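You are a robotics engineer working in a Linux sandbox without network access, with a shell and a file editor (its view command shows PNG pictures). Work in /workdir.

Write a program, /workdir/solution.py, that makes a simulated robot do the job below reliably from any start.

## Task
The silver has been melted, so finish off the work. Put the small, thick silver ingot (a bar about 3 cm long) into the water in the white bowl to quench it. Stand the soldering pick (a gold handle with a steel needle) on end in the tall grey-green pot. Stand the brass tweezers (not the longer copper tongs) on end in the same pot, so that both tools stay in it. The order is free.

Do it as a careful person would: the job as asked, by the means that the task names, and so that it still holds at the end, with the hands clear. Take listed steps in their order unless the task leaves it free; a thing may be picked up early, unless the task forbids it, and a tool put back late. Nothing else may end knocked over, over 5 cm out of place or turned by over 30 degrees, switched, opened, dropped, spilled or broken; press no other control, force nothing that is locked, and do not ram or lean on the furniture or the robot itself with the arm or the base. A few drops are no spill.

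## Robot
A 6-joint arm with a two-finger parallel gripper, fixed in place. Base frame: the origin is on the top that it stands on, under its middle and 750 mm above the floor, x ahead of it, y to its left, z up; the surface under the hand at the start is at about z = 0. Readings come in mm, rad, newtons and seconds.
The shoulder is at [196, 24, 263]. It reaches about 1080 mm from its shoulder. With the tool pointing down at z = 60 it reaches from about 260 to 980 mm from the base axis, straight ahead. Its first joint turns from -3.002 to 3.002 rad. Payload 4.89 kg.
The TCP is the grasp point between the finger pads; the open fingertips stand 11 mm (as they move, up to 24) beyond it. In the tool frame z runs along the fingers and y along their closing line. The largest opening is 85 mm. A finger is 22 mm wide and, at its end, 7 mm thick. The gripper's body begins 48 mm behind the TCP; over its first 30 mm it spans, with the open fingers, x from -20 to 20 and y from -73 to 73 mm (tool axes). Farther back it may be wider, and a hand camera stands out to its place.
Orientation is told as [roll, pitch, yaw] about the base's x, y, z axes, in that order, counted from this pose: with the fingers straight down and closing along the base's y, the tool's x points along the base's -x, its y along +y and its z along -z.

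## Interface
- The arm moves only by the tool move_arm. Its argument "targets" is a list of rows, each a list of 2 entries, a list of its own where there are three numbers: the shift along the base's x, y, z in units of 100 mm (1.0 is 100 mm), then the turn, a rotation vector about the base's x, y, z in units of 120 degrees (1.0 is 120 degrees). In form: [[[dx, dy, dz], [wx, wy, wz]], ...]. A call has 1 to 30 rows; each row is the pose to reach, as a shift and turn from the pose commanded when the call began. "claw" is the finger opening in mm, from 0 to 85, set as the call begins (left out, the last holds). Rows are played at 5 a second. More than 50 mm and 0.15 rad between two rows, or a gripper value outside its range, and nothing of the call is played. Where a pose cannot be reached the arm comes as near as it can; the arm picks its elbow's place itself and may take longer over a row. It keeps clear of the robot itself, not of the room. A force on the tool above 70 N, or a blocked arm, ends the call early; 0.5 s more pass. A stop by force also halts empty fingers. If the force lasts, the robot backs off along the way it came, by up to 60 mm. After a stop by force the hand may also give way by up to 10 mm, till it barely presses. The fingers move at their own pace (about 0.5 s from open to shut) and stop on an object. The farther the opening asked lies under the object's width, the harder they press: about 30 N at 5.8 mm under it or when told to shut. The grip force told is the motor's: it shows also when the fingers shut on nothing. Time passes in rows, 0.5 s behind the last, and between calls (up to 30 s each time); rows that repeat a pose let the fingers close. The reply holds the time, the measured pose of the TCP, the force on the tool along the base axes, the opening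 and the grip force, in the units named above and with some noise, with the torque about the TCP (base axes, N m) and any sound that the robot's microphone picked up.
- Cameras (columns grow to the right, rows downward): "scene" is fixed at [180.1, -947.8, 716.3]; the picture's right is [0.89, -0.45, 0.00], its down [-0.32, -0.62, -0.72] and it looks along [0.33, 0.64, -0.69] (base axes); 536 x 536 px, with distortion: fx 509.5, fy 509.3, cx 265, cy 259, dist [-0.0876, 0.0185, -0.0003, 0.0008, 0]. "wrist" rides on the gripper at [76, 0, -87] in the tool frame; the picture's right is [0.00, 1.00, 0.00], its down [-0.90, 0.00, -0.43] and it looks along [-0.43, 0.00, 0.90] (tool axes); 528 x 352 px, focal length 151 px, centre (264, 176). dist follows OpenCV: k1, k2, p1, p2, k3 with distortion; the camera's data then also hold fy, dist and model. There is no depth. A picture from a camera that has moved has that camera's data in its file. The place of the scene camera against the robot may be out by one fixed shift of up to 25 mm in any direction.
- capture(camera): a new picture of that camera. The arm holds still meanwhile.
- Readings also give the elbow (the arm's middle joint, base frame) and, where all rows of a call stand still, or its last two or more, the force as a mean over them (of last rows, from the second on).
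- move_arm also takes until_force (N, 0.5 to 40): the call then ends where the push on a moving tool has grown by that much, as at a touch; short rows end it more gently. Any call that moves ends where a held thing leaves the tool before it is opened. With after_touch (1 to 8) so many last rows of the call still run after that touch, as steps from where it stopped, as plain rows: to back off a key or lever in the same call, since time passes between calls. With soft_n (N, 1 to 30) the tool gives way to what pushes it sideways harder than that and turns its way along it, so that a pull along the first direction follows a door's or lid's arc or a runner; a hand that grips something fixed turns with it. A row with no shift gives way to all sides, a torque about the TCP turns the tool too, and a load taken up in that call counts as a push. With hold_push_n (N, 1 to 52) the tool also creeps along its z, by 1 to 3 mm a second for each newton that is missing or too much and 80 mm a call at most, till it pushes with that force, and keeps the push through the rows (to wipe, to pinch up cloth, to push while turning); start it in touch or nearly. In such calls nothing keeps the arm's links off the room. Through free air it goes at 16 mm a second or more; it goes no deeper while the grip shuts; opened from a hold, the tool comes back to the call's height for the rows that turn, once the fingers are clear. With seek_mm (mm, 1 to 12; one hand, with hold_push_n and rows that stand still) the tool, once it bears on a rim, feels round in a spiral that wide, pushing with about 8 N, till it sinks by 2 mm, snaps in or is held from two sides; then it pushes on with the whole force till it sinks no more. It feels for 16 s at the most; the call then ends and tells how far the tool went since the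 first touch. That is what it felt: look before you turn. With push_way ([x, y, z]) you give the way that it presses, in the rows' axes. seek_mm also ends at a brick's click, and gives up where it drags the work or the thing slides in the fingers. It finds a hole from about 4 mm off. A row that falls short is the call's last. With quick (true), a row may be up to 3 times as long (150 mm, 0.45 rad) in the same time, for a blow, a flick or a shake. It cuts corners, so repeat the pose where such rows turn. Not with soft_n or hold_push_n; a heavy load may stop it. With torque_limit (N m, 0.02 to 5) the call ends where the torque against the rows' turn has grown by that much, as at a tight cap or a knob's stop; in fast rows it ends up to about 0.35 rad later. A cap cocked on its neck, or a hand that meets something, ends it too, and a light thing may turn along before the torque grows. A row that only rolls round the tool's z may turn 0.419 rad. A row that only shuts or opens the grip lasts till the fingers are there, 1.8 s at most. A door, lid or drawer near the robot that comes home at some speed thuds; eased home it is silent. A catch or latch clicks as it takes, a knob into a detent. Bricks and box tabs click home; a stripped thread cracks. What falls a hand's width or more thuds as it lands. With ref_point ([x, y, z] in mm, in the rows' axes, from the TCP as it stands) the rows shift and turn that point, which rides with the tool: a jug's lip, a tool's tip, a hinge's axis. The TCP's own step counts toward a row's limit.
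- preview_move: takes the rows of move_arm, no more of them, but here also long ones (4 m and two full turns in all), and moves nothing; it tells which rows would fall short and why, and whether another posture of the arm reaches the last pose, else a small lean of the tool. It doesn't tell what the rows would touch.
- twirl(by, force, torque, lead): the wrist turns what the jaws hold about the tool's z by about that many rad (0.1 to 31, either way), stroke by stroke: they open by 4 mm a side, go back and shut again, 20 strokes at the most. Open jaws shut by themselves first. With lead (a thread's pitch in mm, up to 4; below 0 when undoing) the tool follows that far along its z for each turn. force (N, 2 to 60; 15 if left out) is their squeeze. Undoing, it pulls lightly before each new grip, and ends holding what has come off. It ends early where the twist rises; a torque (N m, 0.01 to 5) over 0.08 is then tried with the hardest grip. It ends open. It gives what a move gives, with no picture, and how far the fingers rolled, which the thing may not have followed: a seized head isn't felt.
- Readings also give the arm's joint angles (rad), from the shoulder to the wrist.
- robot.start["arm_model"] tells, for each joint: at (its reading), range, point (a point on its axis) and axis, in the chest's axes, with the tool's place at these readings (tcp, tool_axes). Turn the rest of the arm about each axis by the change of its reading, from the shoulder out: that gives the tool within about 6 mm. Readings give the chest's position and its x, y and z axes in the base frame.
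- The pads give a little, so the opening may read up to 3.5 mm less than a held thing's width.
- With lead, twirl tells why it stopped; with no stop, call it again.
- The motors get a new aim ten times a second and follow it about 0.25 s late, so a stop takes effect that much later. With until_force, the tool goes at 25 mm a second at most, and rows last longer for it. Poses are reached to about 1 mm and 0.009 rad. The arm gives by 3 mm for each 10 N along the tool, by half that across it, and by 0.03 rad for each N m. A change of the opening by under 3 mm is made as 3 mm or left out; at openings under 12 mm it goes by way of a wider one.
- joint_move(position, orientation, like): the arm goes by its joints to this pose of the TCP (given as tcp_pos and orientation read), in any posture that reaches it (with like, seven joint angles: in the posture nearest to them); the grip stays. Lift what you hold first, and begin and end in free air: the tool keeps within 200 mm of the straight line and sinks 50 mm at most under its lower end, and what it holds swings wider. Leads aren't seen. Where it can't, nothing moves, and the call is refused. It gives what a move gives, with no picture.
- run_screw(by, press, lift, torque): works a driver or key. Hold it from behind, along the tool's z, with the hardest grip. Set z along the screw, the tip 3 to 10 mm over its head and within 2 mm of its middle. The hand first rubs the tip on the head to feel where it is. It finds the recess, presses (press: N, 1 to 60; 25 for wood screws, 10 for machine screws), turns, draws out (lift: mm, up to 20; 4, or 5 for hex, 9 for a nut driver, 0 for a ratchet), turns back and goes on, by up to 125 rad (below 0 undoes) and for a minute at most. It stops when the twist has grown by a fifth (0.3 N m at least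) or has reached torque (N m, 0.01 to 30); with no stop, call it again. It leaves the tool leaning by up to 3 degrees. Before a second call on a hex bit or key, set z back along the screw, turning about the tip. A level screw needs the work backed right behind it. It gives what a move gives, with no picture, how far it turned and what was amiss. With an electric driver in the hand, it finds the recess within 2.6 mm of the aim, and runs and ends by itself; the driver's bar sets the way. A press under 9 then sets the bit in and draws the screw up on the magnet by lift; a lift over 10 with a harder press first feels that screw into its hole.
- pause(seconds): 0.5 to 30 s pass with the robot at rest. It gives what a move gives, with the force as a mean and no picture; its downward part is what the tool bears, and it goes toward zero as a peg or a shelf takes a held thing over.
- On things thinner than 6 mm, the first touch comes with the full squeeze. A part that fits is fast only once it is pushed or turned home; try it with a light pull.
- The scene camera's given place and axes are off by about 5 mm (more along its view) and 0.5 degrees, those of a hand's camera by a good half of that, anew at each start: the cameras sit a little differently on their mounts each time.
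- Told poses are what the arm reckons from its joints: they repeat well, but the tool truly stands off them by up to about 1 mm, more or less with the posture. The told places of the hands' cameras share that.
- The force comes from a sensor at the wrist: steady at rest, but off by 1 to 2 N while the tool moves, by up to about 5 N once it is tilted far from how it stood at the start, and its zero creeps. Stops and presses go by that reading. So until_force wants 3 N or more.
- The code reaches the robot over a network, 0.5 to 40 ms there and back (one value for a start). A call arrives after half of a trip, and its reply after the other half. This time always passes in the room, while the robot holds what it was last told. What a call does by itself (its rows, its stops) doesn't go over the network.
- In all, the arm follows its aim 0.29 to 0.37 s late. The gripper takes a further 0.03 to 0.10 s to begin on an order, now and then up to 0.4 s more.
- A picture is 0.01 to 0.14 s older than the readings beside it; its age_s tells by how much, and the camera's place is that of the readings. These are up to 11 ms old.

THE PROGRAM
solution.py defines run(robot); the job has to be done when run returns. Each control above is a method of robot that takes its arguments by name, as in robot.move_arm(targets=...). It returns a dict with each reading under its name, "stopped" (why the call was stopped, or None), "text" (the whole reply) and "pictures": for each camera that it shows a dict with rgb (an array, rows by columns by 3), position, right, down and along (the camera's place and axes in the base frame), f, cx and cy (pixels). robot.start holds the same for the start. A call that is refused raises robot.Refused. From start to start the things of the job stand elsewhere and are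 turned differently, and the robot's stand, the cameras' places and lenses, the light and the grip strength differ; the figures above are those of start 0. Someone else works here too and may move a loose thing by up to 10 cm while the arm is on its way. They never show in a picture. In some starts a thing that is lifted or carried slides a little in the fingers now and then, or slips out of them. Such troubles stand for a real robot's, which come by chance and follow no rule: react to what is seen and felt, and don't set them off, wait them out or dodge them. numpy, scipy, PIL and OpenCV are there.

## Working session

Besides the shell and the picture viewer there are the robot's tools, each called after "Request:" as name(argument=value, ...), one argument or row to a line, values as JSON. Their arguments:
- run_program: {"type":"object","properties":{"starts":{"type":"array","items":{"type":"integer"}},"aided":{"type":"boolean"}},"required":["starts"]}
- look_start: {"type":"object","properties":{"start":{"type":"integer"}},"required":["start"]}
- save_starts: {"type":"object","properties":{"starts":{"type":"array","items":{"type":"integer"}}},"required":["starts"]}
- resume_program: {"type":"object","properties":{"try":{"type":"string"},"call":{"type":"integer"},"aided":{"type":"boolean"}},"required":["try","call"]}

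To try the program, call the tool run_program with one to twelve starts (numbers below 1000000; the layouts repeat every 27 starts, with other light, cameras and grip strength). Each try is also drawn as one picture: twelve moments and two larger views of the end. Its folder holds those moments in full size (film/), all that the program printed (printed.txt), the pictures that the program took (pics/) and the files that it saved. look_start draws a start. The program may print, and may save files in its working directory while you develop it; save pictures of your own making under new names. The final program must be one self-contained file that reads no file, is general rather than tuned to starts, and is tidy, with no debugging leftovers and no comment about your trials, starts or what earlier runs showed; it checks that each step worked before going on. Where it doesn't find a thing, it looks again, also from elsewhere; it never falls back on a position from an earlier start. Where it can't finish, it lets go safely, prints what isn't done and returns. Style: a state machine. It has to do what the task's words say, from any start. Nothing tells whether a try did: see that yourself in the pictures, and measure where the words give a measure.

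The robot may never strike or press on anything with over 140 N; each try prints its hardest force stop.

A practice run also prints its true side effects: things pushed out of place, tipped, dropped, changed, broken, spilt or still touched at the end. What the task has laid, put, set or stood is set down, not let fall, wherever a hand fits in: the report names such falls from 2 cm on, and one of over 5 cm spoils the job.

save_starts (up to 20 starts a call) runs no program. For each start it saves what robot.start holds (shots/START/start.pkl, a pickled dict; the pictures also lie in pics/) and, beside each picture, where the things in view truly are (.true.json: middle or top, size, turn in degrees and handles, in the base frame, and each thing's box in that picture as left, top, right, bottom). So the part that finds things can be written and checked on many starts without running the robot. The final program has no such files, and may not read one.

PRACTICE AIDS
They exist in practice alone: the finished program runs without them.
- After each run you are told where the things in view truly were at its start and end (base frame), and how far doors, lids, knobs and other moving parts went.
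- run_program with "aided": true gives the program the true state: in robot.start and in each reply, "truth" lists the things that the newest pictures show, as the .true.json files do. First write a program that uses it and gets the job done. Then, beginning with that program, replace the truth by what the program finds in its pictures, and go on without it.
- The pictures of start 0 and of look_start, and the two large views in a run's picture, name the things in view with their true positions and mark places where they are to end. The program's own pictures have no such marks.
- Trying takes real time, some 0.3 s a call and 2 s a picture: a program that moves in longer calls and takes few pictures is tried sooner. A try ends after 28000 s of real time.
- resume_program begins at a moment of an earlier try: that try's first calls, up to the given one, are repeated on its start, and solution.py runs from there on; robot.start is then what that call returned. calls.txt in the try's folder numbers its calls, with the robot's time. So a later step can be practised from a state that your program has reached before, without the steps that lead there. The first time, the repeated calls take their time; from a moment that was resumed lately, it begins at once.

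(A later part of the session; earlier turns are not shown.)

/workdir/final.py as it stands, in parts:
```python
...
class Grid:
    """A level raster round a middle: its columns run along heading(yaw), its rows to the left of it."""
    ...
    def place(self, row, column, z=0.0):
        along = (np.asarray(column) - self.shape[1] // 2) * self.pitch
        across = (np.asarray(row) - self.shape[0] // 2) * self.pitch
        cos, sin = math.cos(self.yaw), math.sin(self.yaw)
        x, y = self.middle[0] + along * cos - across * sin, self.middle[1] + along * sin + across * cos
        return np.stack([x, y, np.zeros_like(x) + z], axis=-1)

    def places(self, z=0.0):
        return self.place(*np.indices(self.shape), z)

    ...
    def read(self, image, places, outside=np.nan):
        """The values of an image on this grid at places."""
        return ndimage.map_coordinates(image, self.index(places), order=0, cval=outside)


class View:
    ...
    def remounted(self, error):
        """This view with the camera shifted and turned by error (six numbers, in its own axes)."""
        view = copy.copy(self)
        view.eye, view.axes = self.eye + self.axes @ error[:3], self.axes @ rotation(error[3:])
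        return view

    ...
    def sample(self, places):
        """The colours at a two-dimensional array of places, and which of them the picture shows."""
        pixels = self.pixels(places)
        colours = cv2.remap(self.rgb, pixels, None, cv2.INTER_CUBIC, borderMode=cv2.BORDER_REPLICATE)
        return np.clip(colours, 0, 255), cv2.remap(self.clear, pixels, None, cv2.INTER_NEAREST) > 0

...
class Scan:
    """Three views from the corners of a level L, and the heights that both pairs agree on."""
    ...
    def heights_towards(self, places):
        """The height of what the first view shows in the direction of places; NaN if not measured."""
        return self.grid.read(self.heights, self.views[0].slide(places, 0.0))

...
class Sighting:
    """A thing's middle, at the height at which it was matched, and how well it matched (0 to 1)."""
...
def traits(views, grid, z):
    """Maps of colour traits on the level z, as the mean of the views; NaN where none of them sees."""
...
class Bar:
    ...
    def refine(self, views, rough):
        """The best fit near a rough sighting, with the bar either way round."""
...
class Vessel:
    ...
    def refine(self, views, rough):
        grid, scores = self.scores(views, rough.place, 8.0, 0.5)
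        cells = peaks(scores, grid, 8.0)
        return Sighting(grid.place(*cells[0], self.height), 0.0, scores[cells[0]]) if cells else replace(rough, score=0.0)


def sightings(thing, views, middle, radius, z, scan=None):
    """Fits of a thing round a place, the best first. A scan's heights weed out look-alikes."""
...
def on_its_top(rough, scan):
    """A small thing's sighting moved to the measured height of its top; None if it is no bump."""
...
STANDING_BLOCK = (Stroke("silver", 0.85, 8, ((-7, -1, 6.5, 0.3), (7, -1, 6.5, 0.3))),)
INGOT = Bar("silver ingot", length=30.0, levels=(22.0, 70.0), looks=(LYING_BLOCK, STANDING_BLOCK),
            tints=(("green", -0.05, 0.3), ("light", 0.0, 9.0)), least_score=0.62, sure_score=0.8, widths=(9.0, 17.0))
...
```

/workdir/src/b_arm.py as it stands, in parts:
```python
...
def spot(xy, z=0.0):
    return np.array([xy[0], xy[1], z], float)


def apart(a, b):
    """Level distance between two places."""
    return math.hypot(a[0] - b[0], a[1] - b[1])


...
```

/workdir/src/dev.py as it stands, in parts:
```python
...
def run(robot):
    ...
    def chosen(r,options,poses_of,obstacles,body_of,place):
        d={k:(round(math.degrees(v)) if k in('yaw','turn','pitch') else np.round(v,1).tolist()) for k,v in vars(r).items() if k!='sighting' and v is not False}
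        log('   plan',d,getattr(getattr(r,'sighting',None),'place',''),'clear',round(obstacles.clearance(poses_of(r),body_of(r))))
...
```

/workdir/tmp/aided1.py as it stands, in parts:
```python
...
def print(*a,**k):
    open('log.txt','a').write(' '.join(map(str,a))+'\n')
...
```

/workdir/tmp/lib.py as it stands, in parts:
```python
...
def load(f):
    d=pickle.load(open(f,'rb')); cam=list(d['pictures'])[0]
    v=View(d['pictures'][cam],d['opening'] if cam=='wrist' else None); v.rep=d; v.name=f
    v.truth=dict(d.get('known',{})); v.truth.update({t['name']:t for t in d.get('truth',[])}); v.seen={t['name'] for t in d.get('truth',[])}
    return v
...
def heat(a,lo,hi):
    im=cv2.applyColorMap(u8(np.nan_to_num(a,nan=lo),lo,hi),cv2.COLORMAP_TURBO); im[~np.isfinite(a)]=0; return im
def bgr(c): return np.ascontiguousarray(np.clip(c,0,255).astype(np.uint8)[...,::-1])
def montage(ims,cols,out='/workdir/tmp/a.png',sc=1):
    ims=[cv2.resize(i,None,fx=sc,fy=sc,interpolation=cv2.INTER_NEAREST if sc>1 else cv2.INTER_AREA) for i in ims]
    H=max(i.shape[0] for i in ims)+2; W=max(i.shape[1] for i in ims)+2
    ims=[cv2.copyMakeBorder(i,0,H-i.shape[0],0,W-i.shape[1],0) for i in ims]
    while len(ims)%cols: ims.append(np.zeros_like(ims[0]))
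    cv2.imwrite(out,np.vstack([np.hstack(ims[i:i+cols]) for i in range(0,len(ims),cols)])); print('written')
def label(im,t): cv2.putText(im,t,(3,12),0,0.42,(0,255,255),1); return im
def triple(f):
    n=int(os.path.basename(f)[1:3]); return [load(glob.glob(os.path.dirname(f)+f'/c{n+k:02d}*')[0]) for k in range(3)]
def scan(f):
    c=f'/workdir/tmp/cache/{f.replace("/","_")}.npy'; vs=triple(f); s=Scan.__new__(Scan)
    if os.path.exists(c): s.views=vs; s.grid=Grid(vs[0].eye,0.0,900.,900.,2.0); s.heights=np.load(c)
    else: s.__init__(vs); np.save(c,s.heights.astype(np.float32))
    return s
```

```bash
cd /workdir; sed -i "s/if k!='sighting' and v is not False/if k!='sighting' and v is not False and k!='opening'/; s/else np.round(v,1).tolist())/else v if v is True else np.round(v,1).tolist())/" src/dev.py
cat >> tmp/lib.py <<'E'
def mtriple(f):
    vs=triple(f); m=load(sorted(glob.glob(os.path.dirname(f)+'/c*.pkl'))[12]).rep['mounting']; return [v.remounted(m) for v in vs]
def pk(d,n): return glob.glob(f'{d}/c{n:02d}_*')[0]
E
export OMP_NUM_THREADS=1; grep "^[A-Z]\|mount" runs/011_start26/log.txt | head -5;  python3 - <<'E'
exec(open('tmp/lib.py').read())
d='runs/011_start26'; ims=[]
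for n in (0,3,6,12,15,18,21,24,27,30,33,36):
    vs=mtriple(pk(d,n)); sc=Scan(vs); c=np.array([480,-640,26.])
    C=sightings(INGOT,vs,spot(vs[0].eye),300,22.,sc)
    r=INGOT.refine(vs,Sighting(spot(c,30),0,0)); t=on_its_top(Sighting(spot(c,22),0,0),sc)
    print(n,vs[0].eye.round(),[(round(float(s.score),2),s.place.round().tolist()) for s in C[:3]],'at truth',round(float(r.score),2),t and t.place.round())
    if n<16: ims.append(bgr(vs[0].rgb))
montage(ims,3)
E
```

```text
SURVEY silver ingot call 0 t 0.0 pic 0
   mount [ 1.52 -1.49  2.84 -0.12  0.18 -0.03] middle [ 630.02 -387.69    0.  ]
FIND_VESSEL silver ingot call 19 t 31.9 pic 9
FIND_THING silver ingot call 26 t 40.9 pic 12
TAKE silver ingot call 74 t 102.6 pic 30
0 [ 718. -345.  357.] [(0.79, [582.0, -359.0, 31.0]), (0.72, [934.0, -451.0, 21.0]), (0.65, [898.0, -302.0, 12.0])] at truth 0.0 None
3 [ 548. -329.  357.] [(0.67, [793.0, -202.0, 40.0]), (0.62, [796.0, -371.0, 12.0]), (0.45, [391.0, -413.0, 12.0])] at truth 0.85 [ 481. -633.   29.]
6 [ 625. -489.  358.] [(0.61, [563.0, -367.0, 41.0]), (0.6, [508.0, -631.0, 19.0]), (0.55, [587.0, -370.0, 17.0])] at truth 0.84 [ 482. -638.   27.]
12 [ 584. -359.  282.] [(0.62, [797.0, -441.0, 12.0]), (0.6, [636.0, -596.0, 40.0]), (0.51, [740.0, -441.0, 12.0])] at truth 0.0 None
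15 [ 895. -434.  282.] [(0.7, [916.0, -616.0, 23.0]), (0.66, [758.0, -648.0, 18.0]), (0.63, [937.0, -453.0, 19.0])] at truth 0.0 None
18 [ 967. -279.  282.] [(0.71, [945.0, -306.0, 55.0]), (0.65, [936.0, -454.0, 18.0]), (0.51, [818.0, -211.0, 12.0])] at truth 0.0 None
21 [ 914. -212.  282.] [(0.68, [799.0, -183.0, 12.0]), (0.62, [716.0, -182.0, 18.0]), (0.57, [910.0, -209.0, 74.0])] at truth 0.29 None
24 [ 967. -214.  282.] [(0.73, [937.0, -448.0, 22.0]), (0.66, [798.0, -183.0, 12.0]), (0.54, [719.0, -182.0, 24.0])] at truth 0.0 None
27 [ 791. -533.  282.] [(0.7, [934.0, -455.0, 21.0]), (0.67, [759.0, -649.0, 13.0]), (0.66, [916.0, -662.0, 22.0])] at truth 0.76 None
30 [ 942. -121.  190.] [] at truth 0.74 None
33 [ 935. -250.  281.] [] at truth 0.87 None
36 [ 569. -403.  282.] [] at truth 0.87 None
written
```

View /workdir/tmp/a.png

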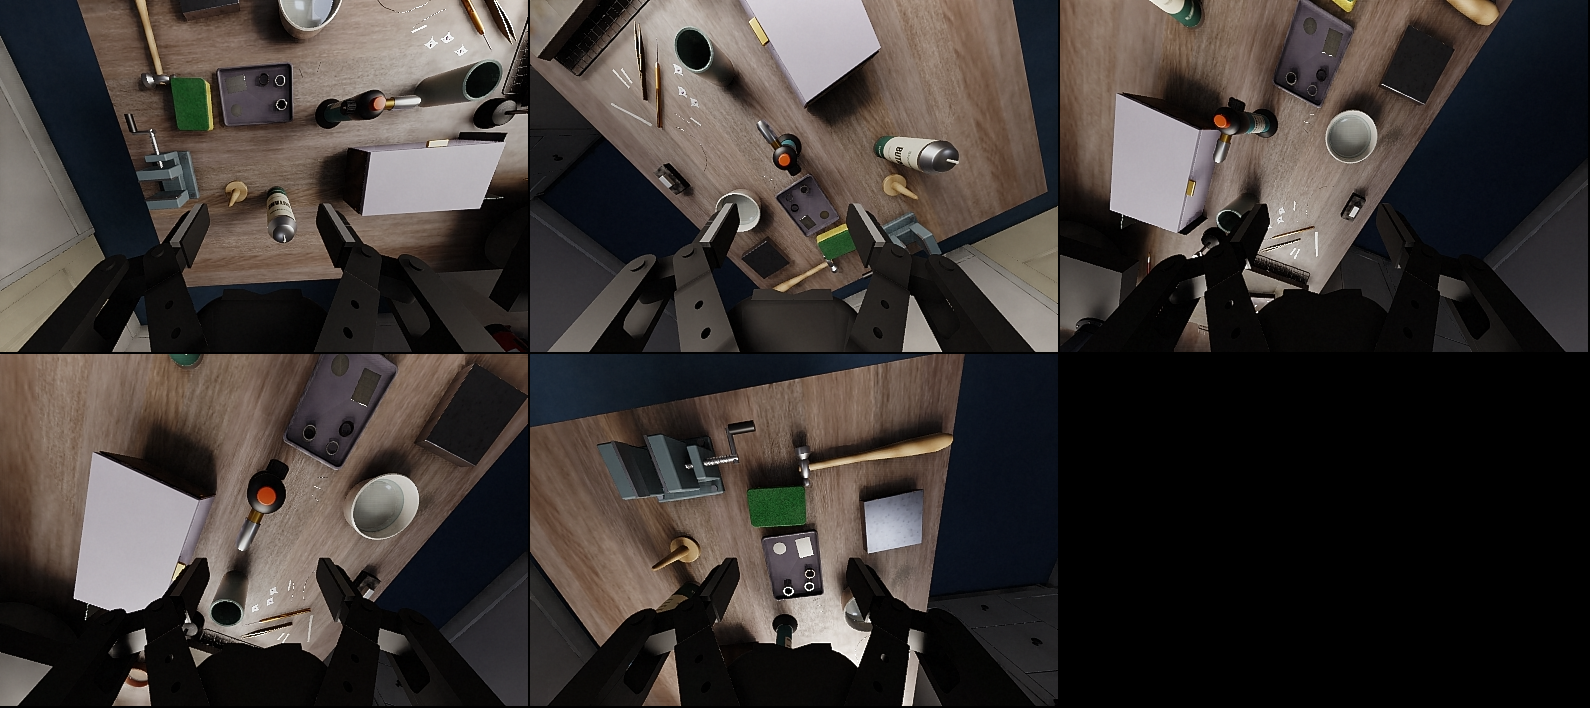

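```bash
cd /workdir; export OMP_NUM_THREADS=1 OPENBLAS_NUM_THREADS=1; cat > tmp/t15.py <<'E'
exec(open('/workdir/tmp/lib.py').read())
from multiprocessing import Pool
cv2.setNumThreads(1)
def one(f):
    if '011_' in f:
        vs=mtriple(f)
        if abs(vs[0].eye[2]-vs[2].eye[2])>3 or abs(vs[0].eye[2]-vs[1].eye[2])>3 or 'take' in vs[2].name+vs[1].name: return []
        sc=Scan(vs)
    else: sc=scan(f); vs=sc.views
    T=vs[0].truth.get('silver ingot'); out=[]
    for z in (22.,70.):
      for s in sightings(INGOT,vs,spot(vs[0].eye),200,z,sc):
        true=T and apart(s.place,T['centre'])<12
        if (s.score>.58 or true) and not any(apart(s.place,o[2])<10 for o in out):
            g=Grid(s.place,s.yaw,70,50,0.7); P=g.places(s.place[2]); col=np.mean([v.sample(P)[0] for v in vs],0)
            out.append((bool(true),float(s.score),s.place,col,sc.heights_towards(P)-s.place[2],traits(vs,g,s.place[2]),f,apart(s.place,vs[0].eye),s.look is STANDING_BLOCK))
    return out
fs=sorted(glob.glob('runs/00[78]*/c*_s[iptk]0.pkl'))+[pk('runs/011_start26',n) for n in (9,12,15,18,21,24,27,31,34,37,41)]
with Pool(2) as p: R=sum(p.map(one,fs),[])
pickle.dump(R,open('tmp/ing.pkl','wb'))
E
timeout 570 python3 tmp/t15.py; python3 - <<'E'
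exec(open('tmp/lib.py').read())
R=pickle.load(open('tmp/ing.pkl','rb')); T=sorted([r for r in R if r[0] and r[7]<110],key=lambda r:r[1]); F=sorted([r for r in R if not r[0]],key=lambda r:-r[1]); print(len(T),len(F))
im=lambda r:label(np.vstack([bgr(r[3]),heat(r[4],-30,20)]),f'{r[1]:.2f} {r[7]:.0f}')
montage([im(r) for r in T[:28]+F[:42]],14)
E
```

```text
28 128
written
```

View /workdir/tmp/a.png

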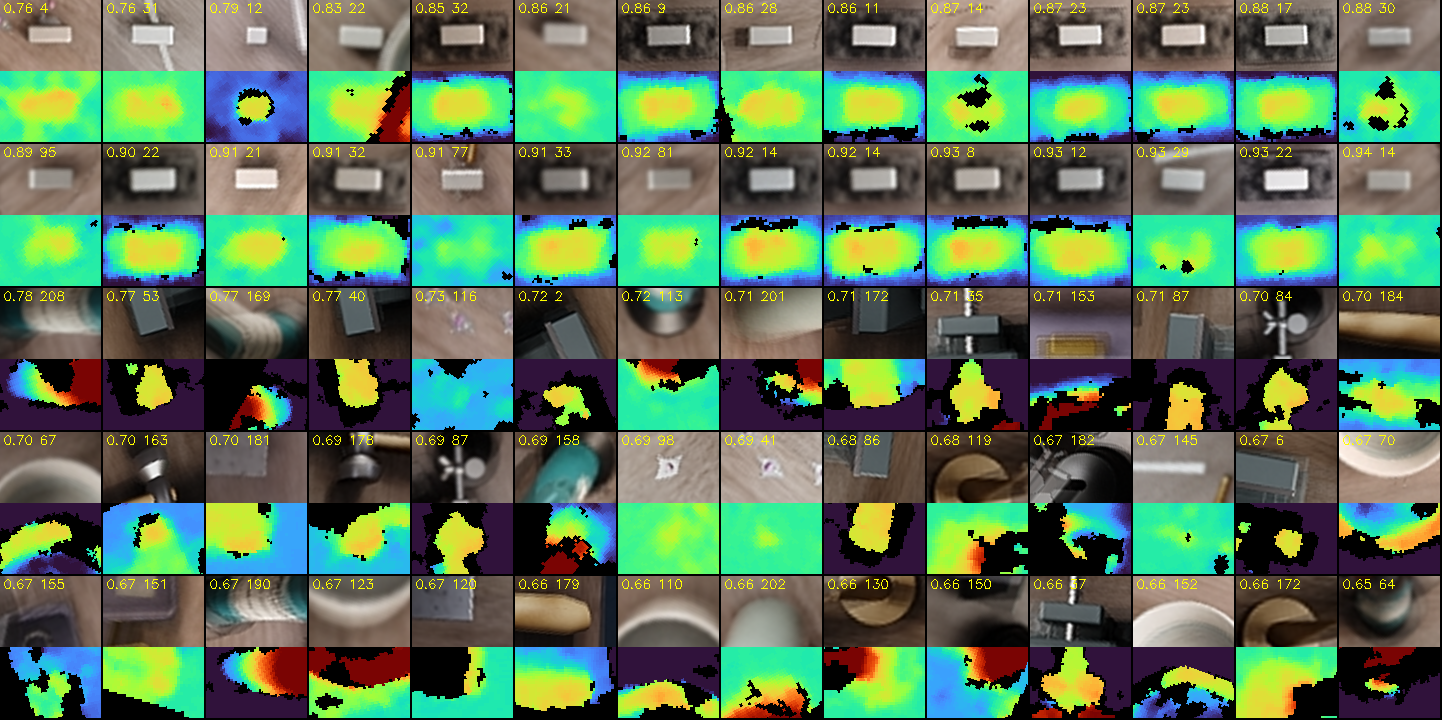

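```bash
cd /workdir && ls && wc -l src/*.py && cat build.sh && cat src/a_head.py src/b_arm.py
```

```text
build.sh
final.py
pics
runs
shots
solution.py
src
start0
tmp
   21 src/a_head.py
  239 src/b_arm.py
  177 src/c_view.py
   62 src/collect.py
  301 src/d_find.py
   64 src/dev.py
  162 src/e_plan.py
  165 src/f_scout.py
  247 src/g_job.py
 1438 total
cd /workdir; cat src/[a-z]_*.py > final.py
case "$1" in final) cp final.py solution.py;; dev) cat final.py src/dev.py > solution.py;; *) cat final.py src/dev.py "$1" > solution.py;; esac
python3 -c "import solution" && wc -l solution.py
"""Quench the silver ingot, and stand the soldering pick and the brass tweezers in the pot.

A state machine drives the job. Things are found by their size, shape and colour in pictures
that are laid onto level planes; a height map from wrist-camera stereo keeps the hand clear of
everything else. Lengths are in mm, angles in rad, places in the base frame.
"""
import copy
import enum
import functools
import itertools
import math
from dataclasses import dataclass, replace

import cv2
import numpy as np
from scipy import ndimage, optimize
from scipy.spatial import KDTree
from scipy.spatial.transform import Rotation

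rad = math.radians
UP = np.array([0.0, 0.0, 1.0])


# ---------------------------------------------------------------- geometry and the arm

CAMERA = np.array([76.0, 0.0, -87.0])       # the wrist camera, in the tool frame


def wrap(angle):
    return (angle + math.pi) % (2 * math.pi) - math.pi


def heading(angle):
    return np.array([math.cos(angle), math.sin(angle), 0.0])


def circle(radius, count):
    return radius * np.array([heading(2 * math.pi * i / count) for i in range(count)])


def spot(xy, z=0.0):
    return np.array([xy[0], xy[1], z], float)


def apart(a, b):
    """Level distance between two places."""
    return math.hypot(a[0] - b[0], a[1] - b[1])


def rotation(vector):
    return cv2.Rodrigues(np.asarray(vector, float))[0]


def tool_axes(yaw, pitch):
    """Axes (columns) of a tool with a level closing line; pitch > 0 raises the camera's side."""
    return rotation(UP * yaw) @ rotation([0.0, pitch, 0.0]) @ np.diag([-1.0, 1.0, -1.0])


@dataclass(frozen=True)
class Pose:
    place: np.ndarray
    yaw: float
    pitch: float

    @staticmethod
    def putting(point, target, yaw, pitch):
        """The pose that puts a point of the tool frame at target."""
        return Pose(np.asarray(target, float) - tool_axes(yaw, pitch) @ point, yaw, pitch)

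    @property
    def axes(self):
        return tool_axes(self.yaw, self.pitch)

    def to_base(self, points):
        return self.place + np.asarray(points) @ self.axes.T

    def to_tool(self, points):
        return (np.asarray(points) - self.place) @ self.axes

    def shifted(self, by):
        return replace(self, place=self.place + by)

    def at_height(self, z):
        return replace(self, place=spot(self.place, z))

    def wound_like(self, other):
        """The same pose, with its yaw within half a turn of the other's."""
        return replace(self, yaw=other.yaw + wrap(self.yaw - other.yaw))

    def way_to(self, other, step, turn=0.13):
        """Evenly spaced poses up to other, at most step (mm) and turn (rad) apart."""
        shift, yaw, pitch = other.place - self.place, other.yaw - self.yaw, other.pitch - self.pitch
        count = max(1, math.ceil(max(np.linalg.norm(shift) / step, math.hypot(yaw, pitch) / turn)))
        return [Pose(self.place + shift * s, self.yaw + yaw * s, self.pitch + pitch * s)
                for s in np.arange(1, count + 1) / count]


def fingertip(opening):
    """How far the fingertips stand beyond the TCP: they swing on links 57 mm long."""
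    return 24.0 - 57.0 + math.sqrt(57.0 ** 2 - (opening / 2 - 5.0) ** 2)


def hand_parts(opening):
    """The hand as lofted boxes: each part is a list of (x0, x1, y0, y1, z) in the tool frame."""
    gap, tip, knuckle = opening / 2, fingertip(opening), 63.0 + 0.12 * opening
    parts = [[(-20, 20, -20, 20, -52), (-28, 28, -42, 42, -85), (-38, 38, -38, 38, -100)]]
    for side in (-1, 1):
        finger = [(-11, 11, gap, gap + 7, tip), (-11, 11, gap, gap + 12, tip - 40)]
        linkage = [(-17, 17, gap, gap + 24, tip - 44),
                   (-19, 19, 0.25 * gap + 4, knuckle, -62 - 0.12 * opening),
                   (-19, 19, 4, knuckle - 4, -90)]
        parts += [[(x0, x1, side * y0, side * y1, z) for x0, x1, y0, y1, z in part]
                  for part in (finger, linkage)]
    return parts


HAND_BACK = [[(-38, 38, -38, 38, -100), (-38, 38, -38, 38, -200)],      # body
                 [(-57, -36, -16, 16, -84), (-57, -36, -16, 16, -130)],     # plug
                 [(66, 98, -15, 15, -84), (62, 98, -15, 15, -122)],         # camera
                 [(-60, 60, -60, 60, -200), (-60, 60, -60, 60, -280)]]      # wrist


@functools.cache
def hand_points(opening):
    """Points on the skin of the hand, some 8 mm apart, in the tool frame."""
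    points = []
    for part in hand_parts(opening) + HAND_BACK:
        for near, far in zip(part, part[1:]):
            for x0, x1, y0, y1, z in np.linspace(near, far, int(abs(far[4] - near[4]) / 8) + 2):
                points += [(x, y, z) for x in np.linspace(x0, x1, int(abs(x1 - x0) / 8) + 2)
                           for y in (y0, y1)]
                points += [(x, y, z) for y in np.linspace(y0, y1, int(abs(y1 - y0) / 8) + 2)
                           for x in (x0, x1)]
    return np.array(points)


class Chain:
    """The arm's joints: tells whether, and in what posture, it reaches a pose."""

    def __init__(self, start):
        model = start["arm_model"]
        origin, chest = np.array(start["chest position"]), np.array(start["chest axes"])
        self.used = [i for i, axis in enumerate(model["axis"]) if np.linalg.norm(axis) > 0.5]
        self.home = np.array(model["at"])[self.used]
        self.low, self.high = np.array(model["range"])[self.used].T
        self.points = origin + np.array(model["point"])[self.used] @ chest
        self.axes = np.array(model["axis"])[self.used] @ chest
        self.axes /= np.linalg.norm(self.axes, axis=1, keepdims=True)
        self.tcp = origin + np.array(model["tcp"]) @ chest
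        self.tool = (np.array(model["tool_axes"]) @ chest).T
        self.home_yaw = math.atan2(-self.tool[0, 1], self.tool[1, 1])

    def forward(self, angles):
        """The joints' points and axes, the TCP and the tool's axes."""
        turn, shift, points, axes = np.eye(3), np.zeros(3), [], []
        for point, axis, angle in zip(self.points, self.axes, angles - self.home):
            points.append(turn @ point + shift)
            axes.append(turn @ axis)
            turn = turn @ rotation(axis * angle)
            shift = points[-1] - turn @ point
        return np.array(points), np.array(axes), turn @ self.tcp + shift, turn @ self.tool

    def bearing(self, place):
        return math.atan2(place[1] - self.points[0][1], place[0] - self.points[0][0])

    def solve(self, pose, margin=0.25):
        """Joint angles for a pose, or None. The last joint follows the yaw without wrapping."""
        swing = wrap(self.bearing(pose.place) - self.bearing(self.tcp))
        angles, goal = self.home.copy(), pose.axes
        angles[0] += swing
        angles[-1] += swing - (pose.yaw - self.home_yaw)
        for _ in range(30):
            points, axes, tcp, tool = self.forward(angles)
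            error = np.r_[pose.place - tcp, 300 * cv2.Rodrigues(goal @ tool.T)[0].ravel()]
            if np.abs(error).max() < 1.0:
                spare = np.minimum(angles - self.low, self.high - angles)
                return angles if spare[:-1].min() > margin and spare[-1] > 0.5 * margin else None
            jacobian = np.vstack([np.cross(axes, tcp - points).T, 300 * axes.T])
            change = np.linalg.solve(jacobian.T @ jacobian + 100 * np.eye(6), jacobian.T @ error)
            angles += change / max(1.0, np.abs(change).max() / 0.35)
        return None

    def reachable(self, pose):
        """The same pose with its yaw wound so that the arm reaches it, or None."""
        middle = self.home_yaw + self.home[-1] + wrap(self.bearing(pose.place) - self.bearing(self.tcp))
        nearest = wrap(pose.yaw - middle)
        windings = [nearest] + ([nearest - math.copysign(2 * math.pi, nearest)] if abs(nearest) > 2.4 else [])
        for winding in windings:
            wound = replace(pose, yaw=middle + winding)
            if self.solve(wound) is not None:
                return wound
        return None

    def wrist_points(self, poses):
        """Points along the forearm and the wrist in these poses; None unless the arm reaches them all
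        without winding its last joint round."""
        last = self.reachable(poses[-1])
        postures = [None] if last is None else [self.solve(pose.wound_like(last), 0.12) for pose in poses]
        if any(angles is None for angles in postures):
            return None
        joints = np.array([self.forward(angles)[0] for angles in postures])
        return np.linspace(joints[:, 2:4], joints[:, 3:5], 8).reshape(-1, 3)


class Setback(Exception):
    """A step didn't come off as planned."""


class Slipped(Setback):
    """The held thing has left the fingers."""


class Arm:
    """Moves the tool between poses, and keeps the last readings."""

    def __init__(self, robot):
        self.robot = robot
        self.chain = Chain(robot.start)
        self.pose = Pose(np.zeros(3), self.chain.home_yaw, 0.0)
        self.adopt(robot.start)

    def adopt(self, reading):
        self.opening = reading["opening"]
        self.axes = Rotation.from_euler("xyz", reading["orientation"]).as_matrix() @ tool_axes(0.0, 0.0)
        yaw = self.pose.yaw + wrap(math.atan2(-self.axes[0, 1], self.axes[1, 1]) - self.pose.yaw)
        self.pose = Pose(np.array(reading["tcp_pos"], float), yaw, math.atan2(self.axes[2, 0], -self.axes[2, 2]))

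    def play(self, poses, **options):
        """Runs through the poses and comes to rest. Returns why it stopped early, or None."""
        for first in range(0, len(poses), 24):
            part = poses[first:first + 24]
            rows = [[((pose.place - self.pose.place) / 100).tolist(),
                     (Rotation.from_matrix(pose.axes @ self.axes.T).as_rotvec() / rad(120)).tolist()]
                    for pose in part + part[-1:]]
            try:
                reading = self.robot.move_arm(targets=rows, **options)
            except self.robot.Refused as refusal:
                raise Setback(f"a move was refused: {refusal}") from refusal
            self.adopt(reading)
            if "left the tool" in (reading["stopped"] or ""):
                raise Slipped("it slipped out of the fingers")
            if "out of reach" in reading["text"]:
                raise Setback("a pose was out of reach")
            if reading["stopped"]:
                return reading["stopped"]
        return None

    def move(self, goal, step=40.0, **options):
        stopped = self.play(self.pose.way_to(goal, step), **options)
        if stopped:
            raise Setback(stopped)

    def feel(self, near, far):
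        """Goes slowly to near and creeps on to far. Returns whether the tool touched something."""
        return bool(self.play(self.pose.way_to(near, 10.0), until_force=4.0)
                    or self.play(near.way_to(far, 2.0), until_force=3.5))

    def grip(self, opening):
        """Sets the fingers, and waits for them."""
        self.play([self.pose] * 4, claw=opening)
```

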